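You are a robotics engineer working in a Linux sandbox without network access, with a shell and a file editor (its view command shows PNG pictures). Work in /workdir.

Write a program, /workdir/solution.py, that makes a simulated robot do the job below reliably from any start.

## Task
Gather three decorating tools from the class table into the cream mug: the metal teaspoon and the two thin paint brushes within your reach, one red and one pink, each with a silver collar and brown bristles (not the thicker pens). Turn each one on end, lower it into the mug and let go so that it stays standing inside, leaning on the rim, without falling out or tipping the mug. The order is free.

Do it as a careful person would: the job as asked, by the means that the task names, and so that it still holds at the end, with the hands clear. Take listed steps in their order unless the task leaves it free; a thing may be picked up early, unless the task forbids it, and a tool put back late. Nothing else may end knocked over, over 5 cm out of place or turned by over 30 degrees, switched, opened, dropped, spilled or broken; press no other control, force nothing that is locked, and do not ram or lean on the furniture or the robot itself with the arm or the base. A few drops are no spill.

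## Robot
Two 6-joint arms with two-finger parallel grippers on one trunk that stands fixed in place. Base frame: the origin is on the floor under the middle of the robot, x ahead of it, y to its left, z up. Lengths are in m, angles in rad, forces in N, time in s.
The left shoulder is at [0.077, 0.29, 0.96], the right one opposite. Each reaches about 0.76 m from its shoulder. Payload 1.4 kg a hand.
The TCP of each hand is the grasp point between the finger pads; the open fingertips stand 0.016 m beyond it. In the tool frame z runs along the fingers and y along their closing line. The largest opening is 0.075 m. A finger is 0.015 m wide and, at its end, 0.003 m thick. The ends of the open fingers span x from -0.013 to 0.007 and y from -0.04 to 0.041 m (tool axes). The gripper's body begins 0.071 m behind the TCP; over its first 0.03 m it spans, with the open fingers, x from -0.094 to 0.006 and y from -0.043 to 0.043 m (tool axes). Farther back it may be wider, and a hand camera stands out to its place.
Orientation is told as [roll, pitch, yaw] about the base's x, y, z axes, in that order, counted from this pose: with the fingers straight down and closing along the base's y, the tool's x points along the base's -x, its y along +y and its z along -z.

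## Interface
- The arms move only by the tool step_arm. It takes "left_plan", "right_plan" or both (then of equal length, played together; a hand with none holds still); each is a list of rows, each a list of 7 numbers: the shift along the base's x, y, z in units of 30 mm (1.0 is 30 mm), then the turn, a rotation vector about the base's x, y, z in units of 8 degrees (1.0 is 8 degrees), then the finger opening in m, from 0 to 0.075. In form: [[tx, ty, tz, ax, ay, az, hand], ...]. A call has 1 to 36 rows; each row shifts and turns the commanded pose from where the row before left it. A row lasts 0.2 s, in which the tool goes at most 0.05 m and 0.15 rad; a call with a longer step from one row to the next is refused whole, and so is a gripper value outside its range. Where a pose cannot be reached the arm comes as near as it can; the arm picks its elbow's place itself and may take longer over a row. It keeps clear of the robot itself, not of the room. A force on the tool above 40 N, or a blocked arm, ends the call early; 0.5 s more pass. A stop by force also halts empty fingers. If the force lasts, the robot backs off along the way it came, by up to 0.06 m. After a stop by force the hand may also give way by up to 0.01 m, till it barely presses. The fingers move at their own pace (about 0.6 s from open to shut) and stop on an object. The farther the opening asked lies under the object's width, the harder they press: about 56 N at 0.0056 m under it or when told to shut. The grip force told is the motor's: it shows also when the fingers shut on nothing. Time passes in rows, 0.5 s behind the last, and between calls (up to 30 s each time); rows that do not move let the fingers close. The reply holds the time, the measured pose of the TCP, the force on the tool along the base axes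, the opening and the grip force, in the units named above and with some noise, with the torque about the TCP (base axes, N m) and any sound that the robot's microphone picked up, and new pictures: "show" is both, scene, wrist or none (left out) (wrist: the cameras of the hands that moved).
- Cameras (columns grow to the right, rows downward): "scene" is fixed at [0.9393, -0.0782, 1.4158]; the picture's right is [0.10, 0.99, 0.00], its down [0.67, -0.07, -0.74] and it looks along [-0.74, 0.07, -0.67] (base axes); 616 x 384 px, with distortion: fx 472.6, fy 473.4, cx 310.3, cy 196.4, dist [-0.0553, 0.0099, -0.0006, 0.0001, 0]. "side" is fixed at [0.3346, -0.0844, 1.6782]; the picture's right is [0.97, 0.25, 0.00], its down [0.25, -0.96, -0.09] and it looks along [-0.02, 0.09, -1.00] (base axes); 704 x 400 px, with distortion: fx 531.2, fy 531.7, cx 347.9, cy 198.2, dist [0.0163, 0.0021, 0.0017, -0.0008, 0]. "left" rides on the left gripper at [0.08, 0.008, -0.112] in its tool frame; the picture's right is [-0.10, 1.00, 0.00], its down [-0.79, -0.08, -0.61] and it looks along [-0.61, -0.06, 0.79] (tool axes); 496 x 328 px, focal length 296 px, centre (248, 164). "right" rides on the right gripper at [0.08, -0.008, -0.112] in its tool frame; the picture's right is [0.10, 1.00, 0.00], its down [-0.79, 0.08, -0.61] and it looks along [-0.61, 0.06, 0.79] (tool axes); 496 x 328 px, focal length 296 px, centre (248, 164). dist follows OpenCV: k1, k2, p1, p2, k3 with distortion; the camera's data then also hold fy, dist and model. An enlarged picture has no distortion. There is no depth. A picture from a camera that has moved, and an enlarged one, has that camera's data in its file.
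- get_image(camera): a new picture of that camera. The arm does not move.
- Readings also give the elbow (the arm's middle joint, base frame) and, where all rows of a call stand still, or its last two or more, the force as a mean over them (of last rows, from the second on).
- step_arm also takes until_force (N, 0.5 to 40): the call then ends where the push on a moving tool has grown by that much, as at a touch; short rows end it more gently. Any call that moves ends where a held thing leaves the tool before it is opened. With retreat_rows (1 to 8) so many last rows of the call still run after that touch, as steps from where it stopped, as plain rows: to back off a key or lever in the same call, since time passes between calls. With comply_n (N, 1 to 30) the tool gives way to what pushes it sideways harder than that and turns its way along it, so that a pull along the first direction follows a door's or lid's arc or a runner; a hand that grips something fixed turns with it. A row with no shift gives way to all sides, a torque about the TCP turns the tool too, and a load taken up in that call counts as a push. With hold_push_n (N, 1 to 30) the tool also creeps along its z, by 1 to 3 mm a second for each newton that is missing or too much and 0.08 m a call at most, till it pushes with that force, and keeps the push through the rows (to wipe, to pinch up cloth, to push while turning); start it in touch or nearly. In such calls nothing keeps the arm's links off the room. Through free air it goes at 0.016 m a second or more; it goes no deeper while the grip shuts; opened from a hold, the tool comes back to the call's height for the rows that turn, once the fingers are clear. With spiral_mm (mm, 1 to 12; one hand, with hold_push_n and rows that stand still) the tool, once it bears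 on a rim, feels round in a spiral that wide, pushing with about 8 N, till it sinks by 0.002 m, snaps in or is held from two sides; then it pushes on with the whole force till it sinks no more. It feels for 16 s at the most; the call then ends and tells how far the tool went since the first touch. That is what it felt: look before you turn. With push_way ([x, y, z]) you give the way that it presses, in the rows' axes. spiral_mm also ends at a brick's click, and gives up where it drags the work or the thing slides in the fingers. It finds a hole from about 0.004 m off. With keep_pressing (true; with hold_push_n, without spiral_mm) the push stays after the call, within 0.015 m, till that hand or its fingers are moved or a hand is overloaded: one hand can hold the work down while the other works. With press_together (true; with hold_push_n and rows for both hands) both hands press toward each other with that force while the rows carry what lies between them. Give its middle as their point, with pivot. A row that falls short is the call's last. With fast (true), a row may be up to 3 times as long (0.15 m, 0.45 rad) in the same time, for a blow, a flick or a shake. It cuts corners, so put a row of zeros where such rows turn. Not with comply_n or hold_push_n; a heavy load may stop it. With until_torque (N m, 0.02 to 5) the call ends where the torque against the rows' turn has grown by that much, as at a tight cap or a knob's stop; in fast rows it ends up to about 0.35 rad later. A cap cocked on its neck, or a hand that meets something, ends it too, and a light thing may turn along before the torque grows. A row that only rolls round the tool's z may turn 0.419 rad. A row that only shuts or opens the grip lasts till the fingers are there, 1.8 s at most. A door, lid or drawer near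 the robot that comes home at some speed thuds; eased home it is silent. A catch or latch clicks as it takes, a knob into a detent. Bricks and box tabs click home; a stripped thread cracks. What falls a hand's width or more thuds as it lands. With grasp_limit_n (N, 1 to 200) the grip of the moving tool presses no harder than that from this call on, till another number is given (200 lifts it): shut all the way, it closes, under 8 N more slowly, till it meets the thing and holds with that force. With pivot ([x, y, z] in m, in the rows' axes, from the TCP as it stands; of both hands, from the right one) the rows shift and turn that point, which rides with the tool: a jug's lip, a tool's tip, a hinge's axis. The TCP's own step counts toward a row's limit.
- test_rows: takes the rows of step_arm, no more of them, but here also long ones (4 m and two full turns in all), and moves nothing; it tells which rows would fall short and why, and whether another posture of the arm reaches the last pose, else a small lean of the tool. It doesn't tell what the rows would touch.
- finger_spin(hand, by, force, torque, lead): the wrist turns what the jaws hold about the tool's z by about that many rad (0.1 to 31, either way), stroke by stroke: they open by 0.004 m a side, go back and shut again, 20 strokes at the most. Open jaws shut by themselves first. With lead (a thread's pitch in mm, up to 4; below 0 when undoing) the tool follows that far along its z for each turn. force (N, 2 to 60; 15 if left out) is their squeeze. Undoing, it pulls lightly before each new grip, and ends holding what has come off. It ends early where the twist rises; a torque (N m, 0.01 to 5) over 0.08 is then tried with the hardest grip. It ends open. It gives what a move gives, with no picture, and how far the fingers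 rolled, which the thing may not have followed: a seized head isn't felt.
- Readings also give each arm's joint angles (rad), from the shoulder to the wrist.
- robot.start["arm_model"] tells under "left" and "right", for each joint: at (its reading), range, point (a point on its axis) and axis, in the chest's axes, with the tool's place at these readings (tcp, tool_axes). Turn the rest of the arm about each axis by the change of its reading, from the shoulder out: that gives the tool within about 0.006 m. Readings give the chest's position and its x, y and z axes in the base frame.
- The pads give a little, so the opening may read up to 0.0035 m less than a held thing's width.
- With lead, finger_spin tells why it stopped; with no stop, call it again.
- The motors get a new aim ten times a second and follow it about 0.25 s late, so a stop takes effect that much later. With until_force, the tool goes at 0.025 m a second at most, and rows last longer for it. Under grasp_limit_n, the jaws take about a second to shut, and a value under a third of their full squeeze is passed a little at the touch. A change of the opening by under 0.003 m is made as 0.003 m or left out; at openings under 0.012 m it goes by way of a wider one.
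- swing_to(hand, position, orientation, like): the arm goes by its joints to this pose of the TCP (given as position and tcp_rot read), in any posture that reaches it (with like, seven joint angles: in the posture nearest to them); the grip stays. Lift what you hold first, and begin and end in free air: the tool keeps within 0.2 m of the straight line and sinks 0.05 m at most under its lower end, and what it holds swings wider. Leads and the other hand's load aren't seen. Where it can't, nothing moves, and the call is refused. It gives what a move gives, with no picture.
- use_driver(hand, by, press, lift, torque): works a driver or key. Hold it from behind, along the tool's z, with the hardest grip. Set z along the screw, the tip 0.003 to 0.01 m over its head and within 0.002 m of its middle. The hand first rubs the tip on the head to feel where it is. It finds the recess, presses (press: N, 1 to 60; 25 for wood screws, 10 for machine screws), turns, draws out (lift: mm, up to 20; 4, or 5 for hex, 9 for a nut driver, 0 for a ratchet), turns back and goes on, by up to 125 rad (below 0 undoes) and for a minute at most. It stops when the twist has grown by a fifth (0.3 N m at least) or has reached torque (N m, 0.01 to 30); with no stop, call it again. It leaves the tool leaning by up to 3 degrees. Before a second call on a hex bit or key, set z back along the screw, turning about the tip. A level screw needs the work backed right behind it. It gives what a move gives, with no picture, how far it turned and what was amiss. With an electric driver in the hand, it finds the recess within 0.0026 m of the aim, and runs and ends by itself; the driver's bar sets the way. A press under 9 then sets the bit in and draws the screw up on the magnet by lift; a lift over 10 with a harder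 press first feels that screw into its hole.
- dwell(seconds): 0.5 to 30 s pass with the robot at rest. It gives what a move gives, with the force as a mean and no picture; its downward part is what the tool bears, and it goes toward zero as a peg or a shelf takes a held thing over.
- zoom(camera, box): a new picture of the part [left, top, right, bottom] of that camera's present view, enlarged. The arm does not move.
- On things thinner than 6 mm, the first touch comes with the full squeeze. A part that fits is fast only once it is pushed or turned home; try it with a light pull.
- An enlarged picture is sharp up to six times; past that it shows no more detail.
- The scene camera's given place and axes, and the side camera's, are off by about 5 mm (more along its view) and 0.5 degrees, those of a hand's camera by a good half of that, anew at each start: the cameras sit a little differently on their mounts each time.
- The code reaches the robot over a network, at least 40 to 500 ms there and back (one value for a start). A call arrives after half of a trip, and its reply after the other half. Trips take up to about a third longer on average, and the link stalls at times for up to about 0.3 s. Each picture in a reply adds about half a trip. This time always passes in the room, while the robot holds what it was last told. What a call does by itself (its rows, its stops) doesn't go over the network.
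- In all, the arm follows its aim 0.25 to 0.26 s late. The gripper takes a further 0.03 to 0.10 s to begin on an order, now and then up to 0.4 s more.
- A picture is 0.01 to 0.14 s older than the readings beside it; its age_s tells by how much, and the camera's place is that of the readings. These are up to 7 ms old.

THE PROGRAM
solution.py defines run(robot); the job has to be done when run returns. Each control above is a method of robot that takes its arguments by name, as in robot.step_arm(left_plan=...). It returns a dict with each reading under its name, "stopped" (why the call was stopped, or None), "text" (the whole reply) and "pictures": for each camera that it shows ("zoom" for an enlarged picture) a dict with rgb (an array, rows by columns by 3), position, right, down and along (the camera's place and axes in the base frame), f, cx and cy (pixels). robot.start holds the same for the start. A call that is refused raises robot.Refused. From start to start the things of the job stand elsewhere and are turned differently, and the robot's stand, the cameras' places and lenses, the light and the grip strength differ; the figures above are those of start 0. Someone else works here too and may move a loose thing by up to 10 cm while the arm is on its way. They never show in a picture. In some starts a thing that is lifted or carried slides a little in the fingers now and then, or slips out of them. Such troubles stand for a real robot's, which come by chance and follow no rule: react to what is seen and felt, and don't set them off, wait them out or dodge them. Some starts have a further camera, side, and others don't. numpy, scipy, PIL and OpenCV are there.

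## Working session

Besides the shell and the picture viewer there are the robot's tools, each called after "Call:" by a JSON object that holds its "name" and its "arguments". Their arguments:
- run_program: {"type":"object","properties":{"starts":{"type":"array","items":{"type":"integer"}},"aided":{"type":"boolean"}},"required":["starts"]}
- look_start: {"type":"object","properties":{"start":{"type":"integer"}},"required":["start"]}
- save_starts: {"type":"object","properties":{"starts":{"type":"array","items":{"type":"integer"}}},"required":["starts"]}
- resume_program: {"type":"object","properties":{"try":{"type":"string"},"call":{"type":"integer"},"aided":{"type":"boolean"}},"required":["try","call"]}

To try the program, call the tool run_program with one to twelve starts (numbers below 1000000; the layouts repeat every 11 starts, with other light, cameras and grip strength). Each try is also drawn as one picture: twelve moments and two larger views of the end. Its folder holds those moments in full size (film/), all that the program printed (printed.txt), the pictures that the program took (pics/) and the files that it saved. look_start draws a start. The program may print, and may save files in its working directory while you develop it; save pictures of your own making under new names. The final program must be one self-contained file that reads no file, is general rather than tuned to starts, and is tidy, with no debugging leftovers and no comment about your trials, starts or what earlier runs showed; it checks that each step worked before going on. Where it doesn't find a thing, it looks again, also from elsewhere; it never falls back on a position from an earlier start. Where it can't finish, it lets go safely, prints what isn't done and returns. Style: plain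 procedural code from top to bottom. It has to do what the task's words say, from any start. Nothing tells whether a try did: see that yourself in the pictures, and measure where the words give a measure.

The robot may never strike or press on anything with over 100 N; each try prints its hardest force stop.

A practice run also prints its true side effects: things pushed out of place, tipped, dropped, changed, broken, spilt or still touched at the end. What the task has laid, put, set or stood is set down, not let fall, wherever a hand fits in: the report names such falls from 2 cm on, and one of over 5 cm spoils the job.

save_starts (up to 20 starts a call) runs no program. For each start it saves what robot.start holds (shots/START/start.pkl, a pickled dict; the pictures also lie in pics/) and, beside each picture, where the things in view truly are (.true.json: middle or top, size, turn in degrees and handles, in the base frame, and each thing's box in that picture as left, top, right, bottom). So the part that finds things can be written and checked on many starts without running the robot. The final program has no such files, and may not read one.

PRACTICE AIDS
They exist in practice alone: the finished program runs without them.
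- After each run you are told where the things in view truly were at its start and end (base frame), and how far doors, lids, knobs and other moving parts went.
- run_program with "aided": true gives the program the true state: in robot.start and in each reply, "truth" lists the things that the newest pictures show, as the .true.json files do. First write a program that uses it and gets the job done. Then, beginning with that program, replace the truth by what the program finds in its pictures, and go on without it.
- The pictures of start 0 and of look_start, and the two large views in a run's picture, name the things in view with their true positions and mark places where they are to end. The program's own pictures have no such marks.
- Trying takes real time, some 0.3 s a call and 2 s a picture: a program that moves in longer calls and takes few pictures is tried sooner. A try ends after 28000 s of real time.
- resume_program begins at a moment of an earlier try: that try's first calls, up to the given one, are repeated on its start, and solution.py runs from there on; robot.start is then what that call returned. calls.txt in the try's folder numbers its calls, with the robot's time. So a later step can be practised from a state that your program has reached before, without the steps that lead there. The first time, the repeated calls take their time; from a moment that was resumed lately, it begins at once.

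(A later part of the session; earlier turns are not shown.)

Call:
{"name": "run_program", "arguments": {"starts": [38,113,143,107,126,137,140], "aided": true}}

```text
start 38: the program ran to its end; ended at 804 s after 334 calls; force stops 0; side effects: none; picture: runs/019_start38/film.png
truly, at the start (base frame, m): paint brush middle [0.339, 0.177, 0.733], turned 56.0 degrees; desk mug top [0.531, -0.013, 0.739], turned -118.0 degrees; paint brush middle [0.474, 0.175, 0.733], turned -70.0 degrees; teaspoon middle [0.646, -0.146, 0.739], turned -175.0 degrees; mug middle [0.523, -0.029, 0.779], turned -118.0 degrees; dusting pouch middle [0.406, 0.353, 0.78], turned 125.0 degrees; white paper sheet middle [0.213, 0.323, 0.73], its own corners [[0.24, 0.166, 0.73], [0.371, 0.304, 0.73], [0.186, 0.48, 0.73], [0.055, 0.342, 0.73]], 100% lying open; fluted pastry cutter middle [0.462, 0.312, 0.748], turned 45.0 degrees; cornflour pot middle [0.406, 0.353, 0.749], turned 45.0 degrees; large round pastry cutter middle [0.54, 0.267, 0.745], turned 45.0 degrees; work mat middle [0.608, -0.066, 0.731], turned 45.0 degrees; plain cupcake middle [0.327, 0.462, 0.763], turned -68.0 degrees; buttercream tub lid middle [0.538, 0.425, 0.772], turned 145.0 degrees; cupcake box lid middle [0.336, 0.518, 0.793], turned to -0.0 degrees (shut 0.0, open 125.0); glass ramekin middle [0.627, 0.304, 0.749], turned 45.0 degrees; dusting pouch middle [0.687, 0.152, 0.774], turned 85.0 degrees
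truly, at the end (base frame, m): paint brush middle [0.521, -0.023, 0.803], turned -120.0 degrees; desk mug top [0.531, -0.013, 0.739], turned -118.0 degrees; paint brush middle [0.522, -0.032, 0.801], turned 60.0 degrees; teaspoon middle [0.54, -0.038, 0.803], turned -121.0 degrees; cupcake box lid middle [0.336, 0.518, 0.793], turned to -0.0 degrees (shut 0.0, open 125.0); plain cupcake middle [0.273, 0.519, 0.763], turned 138.0 degrees; plain cupcake middle [0.33, 0.574, 0.763], turned -145.0 degrees; cupcake box middle [0.329, 0.518, 0.765], turned 44.0 degrees; plain cupcake middle [0.327, 0.462, 0.763], turned -68.0 degrees; large mint fondant bag middle [0.082, 0.677, 0.74], turned 135.0 degrees; plain cupcake middle [0.384, 0.517, 0.763], turned 9.0 degrees
truly, parts that move: cupcake box lid turns from 0 (shut) to 125 (open) degrees: -0 at the start, -0 to -0 on the way, -0 at the end
teas r bowl t31 r0 h0.57 n0.51 o27.4 m2 held0.30 d5 o27.4 m0 held0.28 d7 o27.4 m0 m1 L2 T2:0.13
The teaspoon: it no longer lay where it had been seen.
teas l bowl t38 r0 h0.15 . . . . . . . . . . . .
The teaspoon: it no longer lay where it had been seen.
teas l bowl t38 r0 h0.15
red  l tail t24 r0 h0.74 n0.77 o2.9 m1 held0.92 d6 o2.9 m1 held0.94 d1 o2.9 m0 m0 L9 R2:0.48
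pink l collar t10 r0 h0.82 n0.80 o4.3 m0 held0.78 d6 o4.3 m0 held0.52 d20 o4.3 m0 m5 L24 R2:0.32 P2:0.44 . . . . . . . . . . . .
The teaspoon: it no longer lay where it had been seen.
teas l bowl t38 r0 h0.14 . . . . . . . . . . . .
The teaspoon: it no longer lay where it had been seen.
teas l bowl t38 r2 h0.15 . . . . . . . . . . . .
The teaspoon: it no longer lay where it had been seen.
Not done: the teaspoon is not in the mug; it no longer lay where it had been seen.
teas l neck t45 r0 h0.11
cpu 121.7

start 113: the program ran to its end; ended at 265 s after 166 calls; force stops 0; side effects: none; picture: runs/019_start113/film.png
truly, at the start (base frame, m): paint brush middle [0.515, 0.319, 0.733], turned 16.0 degrees; desk mug top [0.504, 0.002, 0.739], turned -91.0 degrees; paint brush middle [0.522, 0.15, 0.733], turned -166.0 degrees; teaspoon middle [0.581, -0.177, 0.739], turned -172.0 degrees; mug middle [0.504, -0.016, 0.779], turned -91.0 degrees; white paper sheet middle [0.579, 0.478, 0.73], its own corners [[0.487, 0.348, 0.73], [0.677, 0.353, 0.73], [0.671, 0.608, 0.73], [0.481, 0.603, 0.73]], 100% lying open; wooden rolling pin middle [0.585, 0.684, 0.743], turned 4.0 degrees; mobile phone middle [0.556, 0.762, 0.734], turned 4.0 degrees; work mat middle [0.583, -0.076, 0.731], turned 0.0 degrees
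truly, at the end (base frame, m): paint brush middle [0.512, 0.027, 0.81], turned -85.0 degrees; desk mug top [0.505, 0.002, 0.739], turned -90.0 degrees; paint brush middle [0.497, -0.004, 0.795], turned -107.0 degrees; teaspoon middle [0.524, -0.014, 0.805], turned -25.0 degrees
truly, parts that move: plain cupcake box lid turns from 0 (shut) to 125 (open) degrees: 143.2 at the start, 143.2 to 143.2 on the way, 143.2 at the end; cupcake box lid turns from 0 (shut) to 125 (open) degrees: -0 at the start, -0 to -0 on the way, -0 at the end
teas r bowl t31 r0 h0.44 n0.49 o26.7 m2 held0.21 d9 o26.7 m0 held0.17 d4 o26.7 m0 m1 L3 T2:0.36
red  l collar t24 r0 h0.86 n0.86 o4.1 m1 held0.70 d3 o4.1 m0 held0.71 d3 o4.1 m1 m1 L16 T2:0.28 R2:0.61
The teaspoon and both brushes stand in the mug.
pink l tail t31 r0 h0.66 n0.68 o3.0 m1 held0.97 d4 o3.0 m0 held0.90 d2 o3.0 m0 m0 L11 T2:0.25 R2:0.66 P2:0.56
cpu 53.0

start 143: the program ran to its end; ended at 847 s after 361 calls; force stops 0; side effects: rolling pin was pushed out of place; picture: runs/019_start143/film.png
truly, at the start (base frame, m): paint brush middle [0.29, 0.136, 0.733], turned 59.0 degrees; desk mug top [0.428, -0.025, 0.739], turned 20.0 degrees; paint brush middle [0.397, 0.128, 0.733], turned 48.0 degrees; teaspoon middle [0.532, -0.138, 0.739], turned 7.0 degrees; large round pastry cutter middle [0.469, 0.267, 0.745], turned 45.0 degrees; fluted pastry cutter middle [0.391, 0.312, 0.748], turned 45.0 degrees; mug middle [0.445, -0.019, 0.779], turned 20.0 degrees; dusting pouch middle [0.335, 0.353, 0.78], turned 125.0 degrees; cornflour pot middle [0.335, 0.353, 0.749], turned 45.0 degrees; dusting pouch middle [0.617, 0.152, 0.774], turned 85.0 degrees; glass ramekin middle [0.557, 0.304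, 0.749], turned 45.0 degrees; cornflour pot middle [0.617, 0.152, 0.749], turned 45.0 degrees; buttercream tub lid middle [0.467, 0.425, 0.772], turned 145.0 degrees; work mat middle [0.537, -0.066, 0.731], turned 45.0 degrees; buttercream tub middle [0.467, 0.425, 0.751], turned 145.0 degrees; wooden rolling pin middle [0.629, 0.022, 0.743], turned 125.0 degrees
truly, at the end (base frame, m): paint brush middle [0.431, -0.037, 0.803], turned -97.0 degrees; desk mug top [0.428, -0.024, 0.739], turned 21.0 degrees; paint brush middle [0.424, -0.031, 0.794], turned 77.0 degrees; teaspoon middle [0.447, -0.038, 0.804], turned 150.0 degrees; cupcake box lid middle [0.266, 0.518, 0.793], turned to -0.0 degrees (shut 0.0, open 125.0); plain cupcake middle [0.259, 0.574, 0.763], turned -145.0 degrees; plain cupcake middle [0.202, 0.519, 0.763], turned 138.0 degrees; cupcake box middle [0.258, 0.518, 0.765], turned 44.0 degrees; plain cupcake middle [0.314, 0.517, 0.763], turned 9.0 degrees; plain cupcake middle [0.257, 0.462, 0.763], turned -68.0 degrees; large mint fondant bag middle [0.011, 0.677, 0.74], turned 135.0 degrees; dusting pouch middle [0.335, 0.353, 0.78], turned 125.0 degrees; gel pen middle [0.462, 0.606, 0.735], turned 37.0 degrees; bottle photo prop middle [0.306, 0.82, 0.732], turned 41.0 degrees; cornflour pot middle [0.335, 0.353, 0.749], turned 45.0 degrees; buttercream tub lid middle [0.467, 0.425, 0.772], turned 145.0 degrees
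truly, parts that move: cupcake box lid turns from 0 (shut) to 125 (open) degrees: -0 at the start, -0 to -0 on the way, -0 at the end
teas r handle t31 r1 h0.49 n0.41 o6.8 m2 held0.31 d7 o6.5 m0 held0.19 d1 o6.5 m0 m2 L10 T2:0.17
The teaspoon: it no longer lay where it had been seen.
teas l bowl t31 r0 h0.04 . . . . . . . . . . . .
The teaspoon: it no longer lay where it had been seen.
teas l bowl t31 r0 h0.03
red  l tail t24 r3 h0.76 n0.66 o2.7 m0 held0.83 d4 o3.0 m1 held0.88 d1 o3.0 m1 m1 L9 R2:0.46
pink l collar t17 r-4 h0.92 n0.80 o4.2 m0 held0.79 d5 o4.2 m0 held0.80 d2 o4.2 m1 m1 L11 R2:0.21 P2:0.26 . . . . . . . . . . . .
The teaspoon: it no longer lay where it had been seen.
teas l bowl t31 r0 h0.03 . . . . . . . . . . . .
The teaspoon: it no longer lay where it had been seen.
teas l neck t31 r0 h0.03 . . . . . . . . . . . . .
The teaspoon: the fingers did not close squarely on it.
Not done: the teaspoon is not in the mug; the fingers did not close squarely on it.
teas r neck t17 r28 h0.29 n0.16 o0.0
cpu 135.3

start 107: the program ran to its end; ended at 279 s after 177 calls; force stops 0; side effects: none; picture: runs/019_start107/film.png
truly, at the start (base frame, m): paint brush middle [0.262, 0.193, 0.733], turned 60.0 degrees; desk mug top [0.417, -0.061, 0.739], turned 134.0 degrees; paint brush middle [0.37, 0.17, 0.733], turned -177.0 degrees; teaspoon middle [0.575, -0.1, 0.739], turned 65.0 degrees; fluted pastry cutter middle [0.391, 0.312, 0.748], turned 45.0 degrees; dusting pouch middle [0.335, 0.353, 0.78], turned 125.0 degrees; large round pastry cutter middle [0.469, 0.266, 0.745], turned 45.0 degrees; mug middle [0.405, -0.048, 0.779], turned 134.0 degrees; cornflour pot middle [0.335, 0.353, 0.749], turned 45.0 degrees; glass ramekin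 middle [0.557, 0.303, 0.749], turned 45.0 degrees; dusting pouch middle [0.617, 0.152, 0.774], turned 85.0 degrees; buttercream tub lid middle [0.467, 0.424, 0.772], turned 145.0 degrees; cornflour pot middle [0.617, 0.152, 0.749], turned 45.0 degrees; buttercream tub middle [0.467, 0.424, 0.751], turned 145.0 degrees; white paper sheet middle [0.142, 0.323, 0.73], its own corners [[0.17, 0.166, 0.73], [0.3, 0.304, 0.73], [0.115, 0.48, 0.73], [-0.015, 0.342, 0.73]], 100% lying open; crumpled cling film middle [0.557, 0.403, 0.74], turned 65.0 degrees
truly, at the end (base frame, m): paint brush middle [0.412, -0.084, 0.81], turned -120.0 degrees; desk mug top [0.418, -0.061, 0.739], turned 134.0 degrees; paint brush middle [0.408, -0.067, 0.795], turned 75.0 degrees; teaspoon middle [0.435, -0.076, 0.803], turned 112.0 degrees; cupcake box lid middle [0.266, 0.518, 0.793], turned to -0.0 degrees (shut 0.0, open 125.0); plain cupcake middle [0.259, 0.574, 0.763], turned -145.0 degrees; plain cupcake middle [0.202, 0.519, 0.763], turned 138.0 degrees; cupcake box middle [0.258, 0.518, 0.765], turned 44.0 degrees; plain cupcake middle [0.314, 0.517, 0.763], turned 9.0 degrees; large mint fondant bag middle [0.011, 0.677, 0.74], turned 135.0 degrees; dusting pouch middle [0.336, 0.353, 0.78], turned 126.0 degrees; gel pen middle [0.463, 0.605, 0.735], turned 37.0 degrees; bottle photo prop middle [0.306, 0.82, 0.732], turned 41.0 degrees; cornflour pot middle [0.335, 0.353, 0.749], turned 45.0 degrees
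truly, parts that move: cupcake box lid turns from 0 (shut) to 125 (open) degrees: -0 at the start, -0 to -0 on the way, -0 at the end
The teaspoon: it no longer lay where it had been seen.
teas r handle t31 r0 h0.41 n0.08 h0.00
teas r handle t31 r0 h0.50 n0.41 o6.9 m1 held0.23 d7 o6.9 m0 held0.15 d9 o6.7 L9 T2:0.10
red  l tail t-10 r0 h0.91 n0.50 o2.9 m0 held0.67 d13 o2.9 m0 held0.79 d1 o2.9 m0 m1 L19 T2:0.13 R2:0.50
The teaspoon and both brushes stand in the mug.
pink l collar t-10 r4 h0.74 n0.53 o4.2 m0 held0.78 d10 o4.0 m0 held0.81 d3 o4.0 m0 m1 L13 T2:0.18 R2:0.30 P2:0.30
cpu 70.1

start 126: the program ran to its end; ended at 269 s after 166 calls; force stops 0; side effects: none; picture: runs/019_start126/film.png
truly, at the start (base frame, m): paint brush middle [0.339, 0.177, 0.733], turned 56.0 degrees; desk mug top [0.531, -0.014, 0.739], turned -118.0 degrees; paint brush middle [0.475, 0.175, 0.733], turned -70.0 degrees; teaspoon middle [0.646, -0.147, 0.739], turned -175.0 degrees; dusting pouch middle [0.406, 0.353, 0.78], turned 125.0 degrees; cornflour pot middle [0.406, 0.353, 0.749], turned 45.0 degrees; fluted pastry cutter middle [0.462, 0.312, 0.748], turned 45.0 degrees; white paper sheet middle [0.213, 0.323, 0.73], its own corners [[0.24, 0.166, 0.73], [0.371, 0.304, 0.73], [0.186, 0.48, 0.73], [0.055, 0.342, 0.73]], 100% lying open; large round pastry cutter middle [0.54, 0.266, 0.745], turned 45.0 degrees; plain cupcake middle [0.328, 0.462, 0.763], turned -68.0 degrees; cupcake box lid middle [0.337, 0.518, 0.793], turned to -0.0 degrees (shut 0.0, open 125.0); buttercream tub lid middle [0.538, 0.424, 0.772], turned 145.0 degrees; mug middle [0.523, -0.029, 0.779], turned -118.0 degrees; plain cupcake middle [0.385, 0.517, 0.763],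 turned 9.0 degrees; buttercream tub middle [0.538, 0.424, 0.751], turned 145.0 degrees; cupcake box middle [0.329, 0.518, 0.765], turned 44.0 degrees
truly, at the end (base frame, m): paint brush middle [0.535, -0.029, 0.804], turned -49.0 degrees; desk mug top [0.531, -0.014, 0.739], turned -118.0 degrees; paint brush middle [0.533, 0.015, 0.805], turned -67.0 degrees; teaspoon middle [0.523, -0.012, 0.795], turned 165.0 degrees; cupcake box lid middle [0.337, 0.518, 0.793], turned to -0.0 degrees (shut 0.0, open 125.0); plain cupcake middle [0.273, 0.519, 0.763], turned 138.0 degrees; plain cupcake middle [0.33, 0.574, 0.763], turned -145.0 degrees; cupcake box middle [0.329, 0.518, 0.765], turned 44.0 degrees; large mint fondant bag middle [0.082, 0.677, 0.74], turned 135.0 degrees; plain cupcake middle [0.328, 0.462, 0.763], turned -68.0 degrees; plain cupcake middle [0.385, 0.517, 0.763], turned 9.0 degrees; wooden rolling pin middle [0.072, 0.473, 0.743], turned 49.0 degrees; dusting pouch middle [0.053, 0.842, 0.776], turned 165.0 degrees; wine glass photo prop middle [0.127, 0.84, 0.732], turned 36.0 degrees; dusting pouch middle [0.406, 0.353, 0.78], turned 125.0 degrees; cornflour pot middle [0.053, 0.842, 0.749], turned 45.0 degrees
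truly, parts that move: cupcake box lid turns from 0 (shut) to 125 (open) degrees: -0 at the start, -0 to -0 on the way, -0 at the end
teas r bowl t31 r0 h0.50 n0.44 o27.4 m2 held0.18 d6 o27.4 m0 held0.14 d6 o27.4 m1 m3 L3 T2:0.15
red  l tail t31 r0 h0.72 n0.76 o2.8 m1 held0.93 d2 o2.8 m0 held0.93 d2 o2.8 m0 m0 L3 T2:0.26 R2:0.61
The teaspoon and both brushes stand in the mug.
pink l collar t-10 r0 h0.82 n0.53 o4.2 m1 held0.56 d8 o4.2 m3 held0.48 d3 o4.2 m3 m3 L12 T2:0.22 R2:0.41 P2:0.53
cpu 60.4

start 137: the program ran to its end; ended at 228 s after 168 calls; force stops 0; side effects: none; picture: runs/019_start137/film.png
truly, at the start (base frame, m): paint brush middle [0.339, 0.177, 0.733], turned 56.0 degrees; desk mug top [0.531, -0.013, 0.739], turned -118.0 degrees; paint brush middle [0.474, 0.175, 0.733], turned -70.0 degrees; teaspoon middle [0.646, -0.146, 0.739], turned -175.0 degrees; dusting pouch middle [0.406, 0.353, 0.78], turned 125.0 degrees; fluted pastry cutter middle [0.462, 0.312, 0.748], turned 45.0 degrees; cornflour pot middle [0.406, 0.353, 0.749], turned 45.0 degrees; mug middle [0.523, -0.029, 0.779], turned -118.0 degrees; white paper sheet middle [0.213, 0.323, 0.73], its own corners [[0.24, 0.166, 0.73], [0.371, 0.304, 0.73], [0.186, 0.48, 0.73], [0.055, 0.342, 0.73]], 100% lying open; large round pastry cutter middle [0.54, 0.267, 0.745], turned 45.0 degrees; plain cupcake middle [0.327, 0.462, 0.763], turned -68.0 degrees; buttercream tub lid middle [0.538, 0.425, 0.772], turned 145.0 degrees; work mat middle [0.608, -0.066, 0.731], turned 45.0 degrees; cupcake box lid middle [0.336, 0.518, 0.793], turned to -0.0 degrees (shut 0.0, open 125.0); buttercream tub middle [0.538, 0.425, 0.751], turned 145.0 degrees; glass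 ramekin middle [0.627, 0.304, 0.749], turned 45.0 degrees
truly, at the end (base frame, m): paint brush middle [0.541, -0.025, 0.803], turned -30.0 degrees; desk mug top [0.531, -0.014, 0.739], turned -118.0 degrees; paint brush middle [0.534, -0.003, 0.795], turned -62.0 degrees; teaspoon middle [0.515, 0.005, 0.805], turned 164.0 degrees; cupcake box lid middle [0.336, 0.518, 0.793], turned to -0.0 degrees (shut 0.0, open 125.0); plain cupcake middle [0.273, 0.519, 0.763], turned 138.0 degrees; plain cupcake middle [0.33, 0.574, 0.763], turned -145.0 degrees; cupcake box middle [0.329, 0.518, 0.765], turned 44.0 degrees; large mint fondant bag middle [0.082, 0.677, 0.74], turned 135.0 degrees; plain cupcake middle [0.327, 0.462, 0.763], turned -68.0 degrees; plain cupcake middle [0.384, 0.517, 0.763], turned 9.0 degrees; wooden rolling pin middle [0.071, 0.473, 0.743], turned 49.0 degrees; wine glass photo prop middle [0.127, 0.84, 0.732], turned 36.0 degrees; dusting pouch middle [0.406, 0.353, 0.78], turned 124.0 degrees
truly, parts that move: cupcake box lid turns from 0 (shut) to 125 (open) degrees: -0 at the start, -0 to -0 on the way, -0 at the end
teas r bowl t31 r0 h0.45 n0.41 o27.4 m1 held0.44 d4 o27.4 m0 held0.40 d3 o27.4 m0 m1 L6 T2:0.11
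red  l tail t31 r0 h0.70 n0.71 o3.1 m3 held0.89 d8 o3.1 m0 held0.83 d2 o3.1 m1 m5 L9 T2:0.15 R2:0.39
The teaspoon and both brushes stand in the mug.
pink l collar t-10 r0 h0.79 n0.52 o4.5 m0 held0.85 d9 o4.5 m0 held0.86 d2 o4.5 m0 m1 L18 T2:0.15 R2:0.49 P2:0.59
cpu 51.2

start 140: the program ran to its end; ended at 258 s after 181 calls; force stops 0; side effects: none; picture: runs/019_start140/film.png
truly, at the start (base frame, m): paint brush middle [0.262, 0.193, 0.733], turned 60.0 degrees; desk mug top [0.417, -0.061, 0.739], turned 134.0 degrees; paint brush middle [0.37, 0.17, 0.733], turned -177.0 degrees; teaspoon middle [0.575, -0.1, 0.739], turned 65.0 degrees; mug middle [0.405, -0.048, 0.779], turned 134.0 degrees; work mat middle [0.537, -0.066, 0.731], turned 45.0 degrees; dusting pouch middle [0.335, 0.353, 0.78], turned 125.0 degrees; fluted pastry cutter middle [0.391, 0.312, 0.748], turned 45.0 degrees; large round pastry cutter middle [0.469, 0.266, 0.745], turned 45.0 degrees; cornflour pot middle [0.335, 0.353, 0.749], turned 45.0 degrees; white paper sheet middle [0.142, 0.323, 0.73], its own corners [[0.17, 0.166, 0.73], [0.3, 0.304, 0.73], [0.115, 0.48, 0.73], [-0.015, 0.342, 0.73]], 100% lying open; wooden rolling pin middle [0.629, 0.022, 0.743], turned 125.0 degrees; dusting pouch middle [0.617, 0.152, 0.774], turned 85.0 degrees; buttercream tub lid middle [0.467, 0.424, 0.772], turned 145.0 degrees; glass ramekin middle [0.557, 0.303, 0.749], turned 45.0 degrees; plain cupcake middle [0.257, 0.462, 0.763], turned -68.0 degrees
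truly, at the end (base frame, m): paint brush middle [0.431, -0.064, 0.803], turned 1.0 degrees; desk mug top [0.418, -0.061, 0.739], turned 134.0 degrees; paint brush middle [0.437, -0.062, 0.8], turned -148.0 degrees; teaspoon middle [0.419, -0.041, 0.801], turned -88.0 degrees; cupcake box lid middle [0.266, 0.518, 0.793], turned to -0.0 degrees (shut 0.0, open 125.0); plain cupcake middle [0.202, 0.519, 0.763], turned 138.0 degrees; cupcake box middle [0.258, 0.518, 0.765], turned 44.0 degrees; plain cupcake middle [0.257, 0.462, 0.763], turned -68.0 degrees; large mint fondant bag middle [0.011, 0.677, 0.74], turned 135.0 degrees; dusting pouch middle [0.335, 0.353, 0.78], turned 125.0 degrees; wooden rolling pin middle [0.001, 0.473, 0.743], turned 49.0 degrees; gel pen middle [0.463, 0.605, 0.735], turned 37.0 degrees
truly, parts that move: cupcake box lid turns from 0 (shut) to 125 (open) degrees: -0 at the start, -0 to -0 on the way, -0 at the end
teas r handle t31 r0 h0.46 n0.37 o7.3 m3 held0.37 d10 o7.3 m1 held0.34 d3 o7.3 m0 m1 L8 T2:0.22
red  l tail t-10 r0 h0.94 n0.47 o2.8 m1 held0.79 d16 o2.8 m0 held0.72 d3 o2.8 m0 m4 L26 T2:0.18 R2:0.68
The teaspoon and both brushes stand in the mug.
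pink l collar t17 r-16 h0.85 n0.80 o3.8 m1 held0.69 d8 o3.8 m1 held0.70 d3 o3.5 m1 m0 L19 T2:0.17 R2:0.30 P2:0.35
cpu 55.9
```

```bash
cd /workdir && ls && wc -l src/*.py && ls runs | tail -30
```

```text
ba.py
build.py
calls.py
dev
feas.py
fit.py
geo.py
kin.py
lay.py
mkbench.py
mont.py
pics
runs
shots
show.py
solution.py
src
start0
summ.py
t1.py
t10.py
t11.py
t12.py
t13.py
t14.py
t15.py
t16.py
t17.py
t18.py
t19.py
t2.py
t20.py
t21.py
t22.py
t23.py
t24.py
t25.py
t26.py
t27.py
t28.py
t29.py
t3.py
t30.py
t31.py
t32.py
t33.py
t34.py
t35.py
t36.py
t37.py
t38.py
t39.py
t4.py
t40.py
t5.py
t6.py
t7.py
t8.py
t8s.py
t9.py
tips.py
v
  431 src/a_core.py
  307 src/b_vision.py
  289 src/c_plan.py
  141 src/d_act.py
  207 src/e_run.py
 1375 total
012_start24
012_start25
012_start26
012_start27
012_start28
013_start29
013_start30
013_start31
013_start32
013_start33
013_start34
013_start35
013_start36
014_start37
014_start39
014_start40
014_start43
015_start37
015_start38
015_start41
015_start42
015_start44
015_start46
019_start107
019_start113
019_start126
019_start137
019_start140
019_start143
019_start38
```

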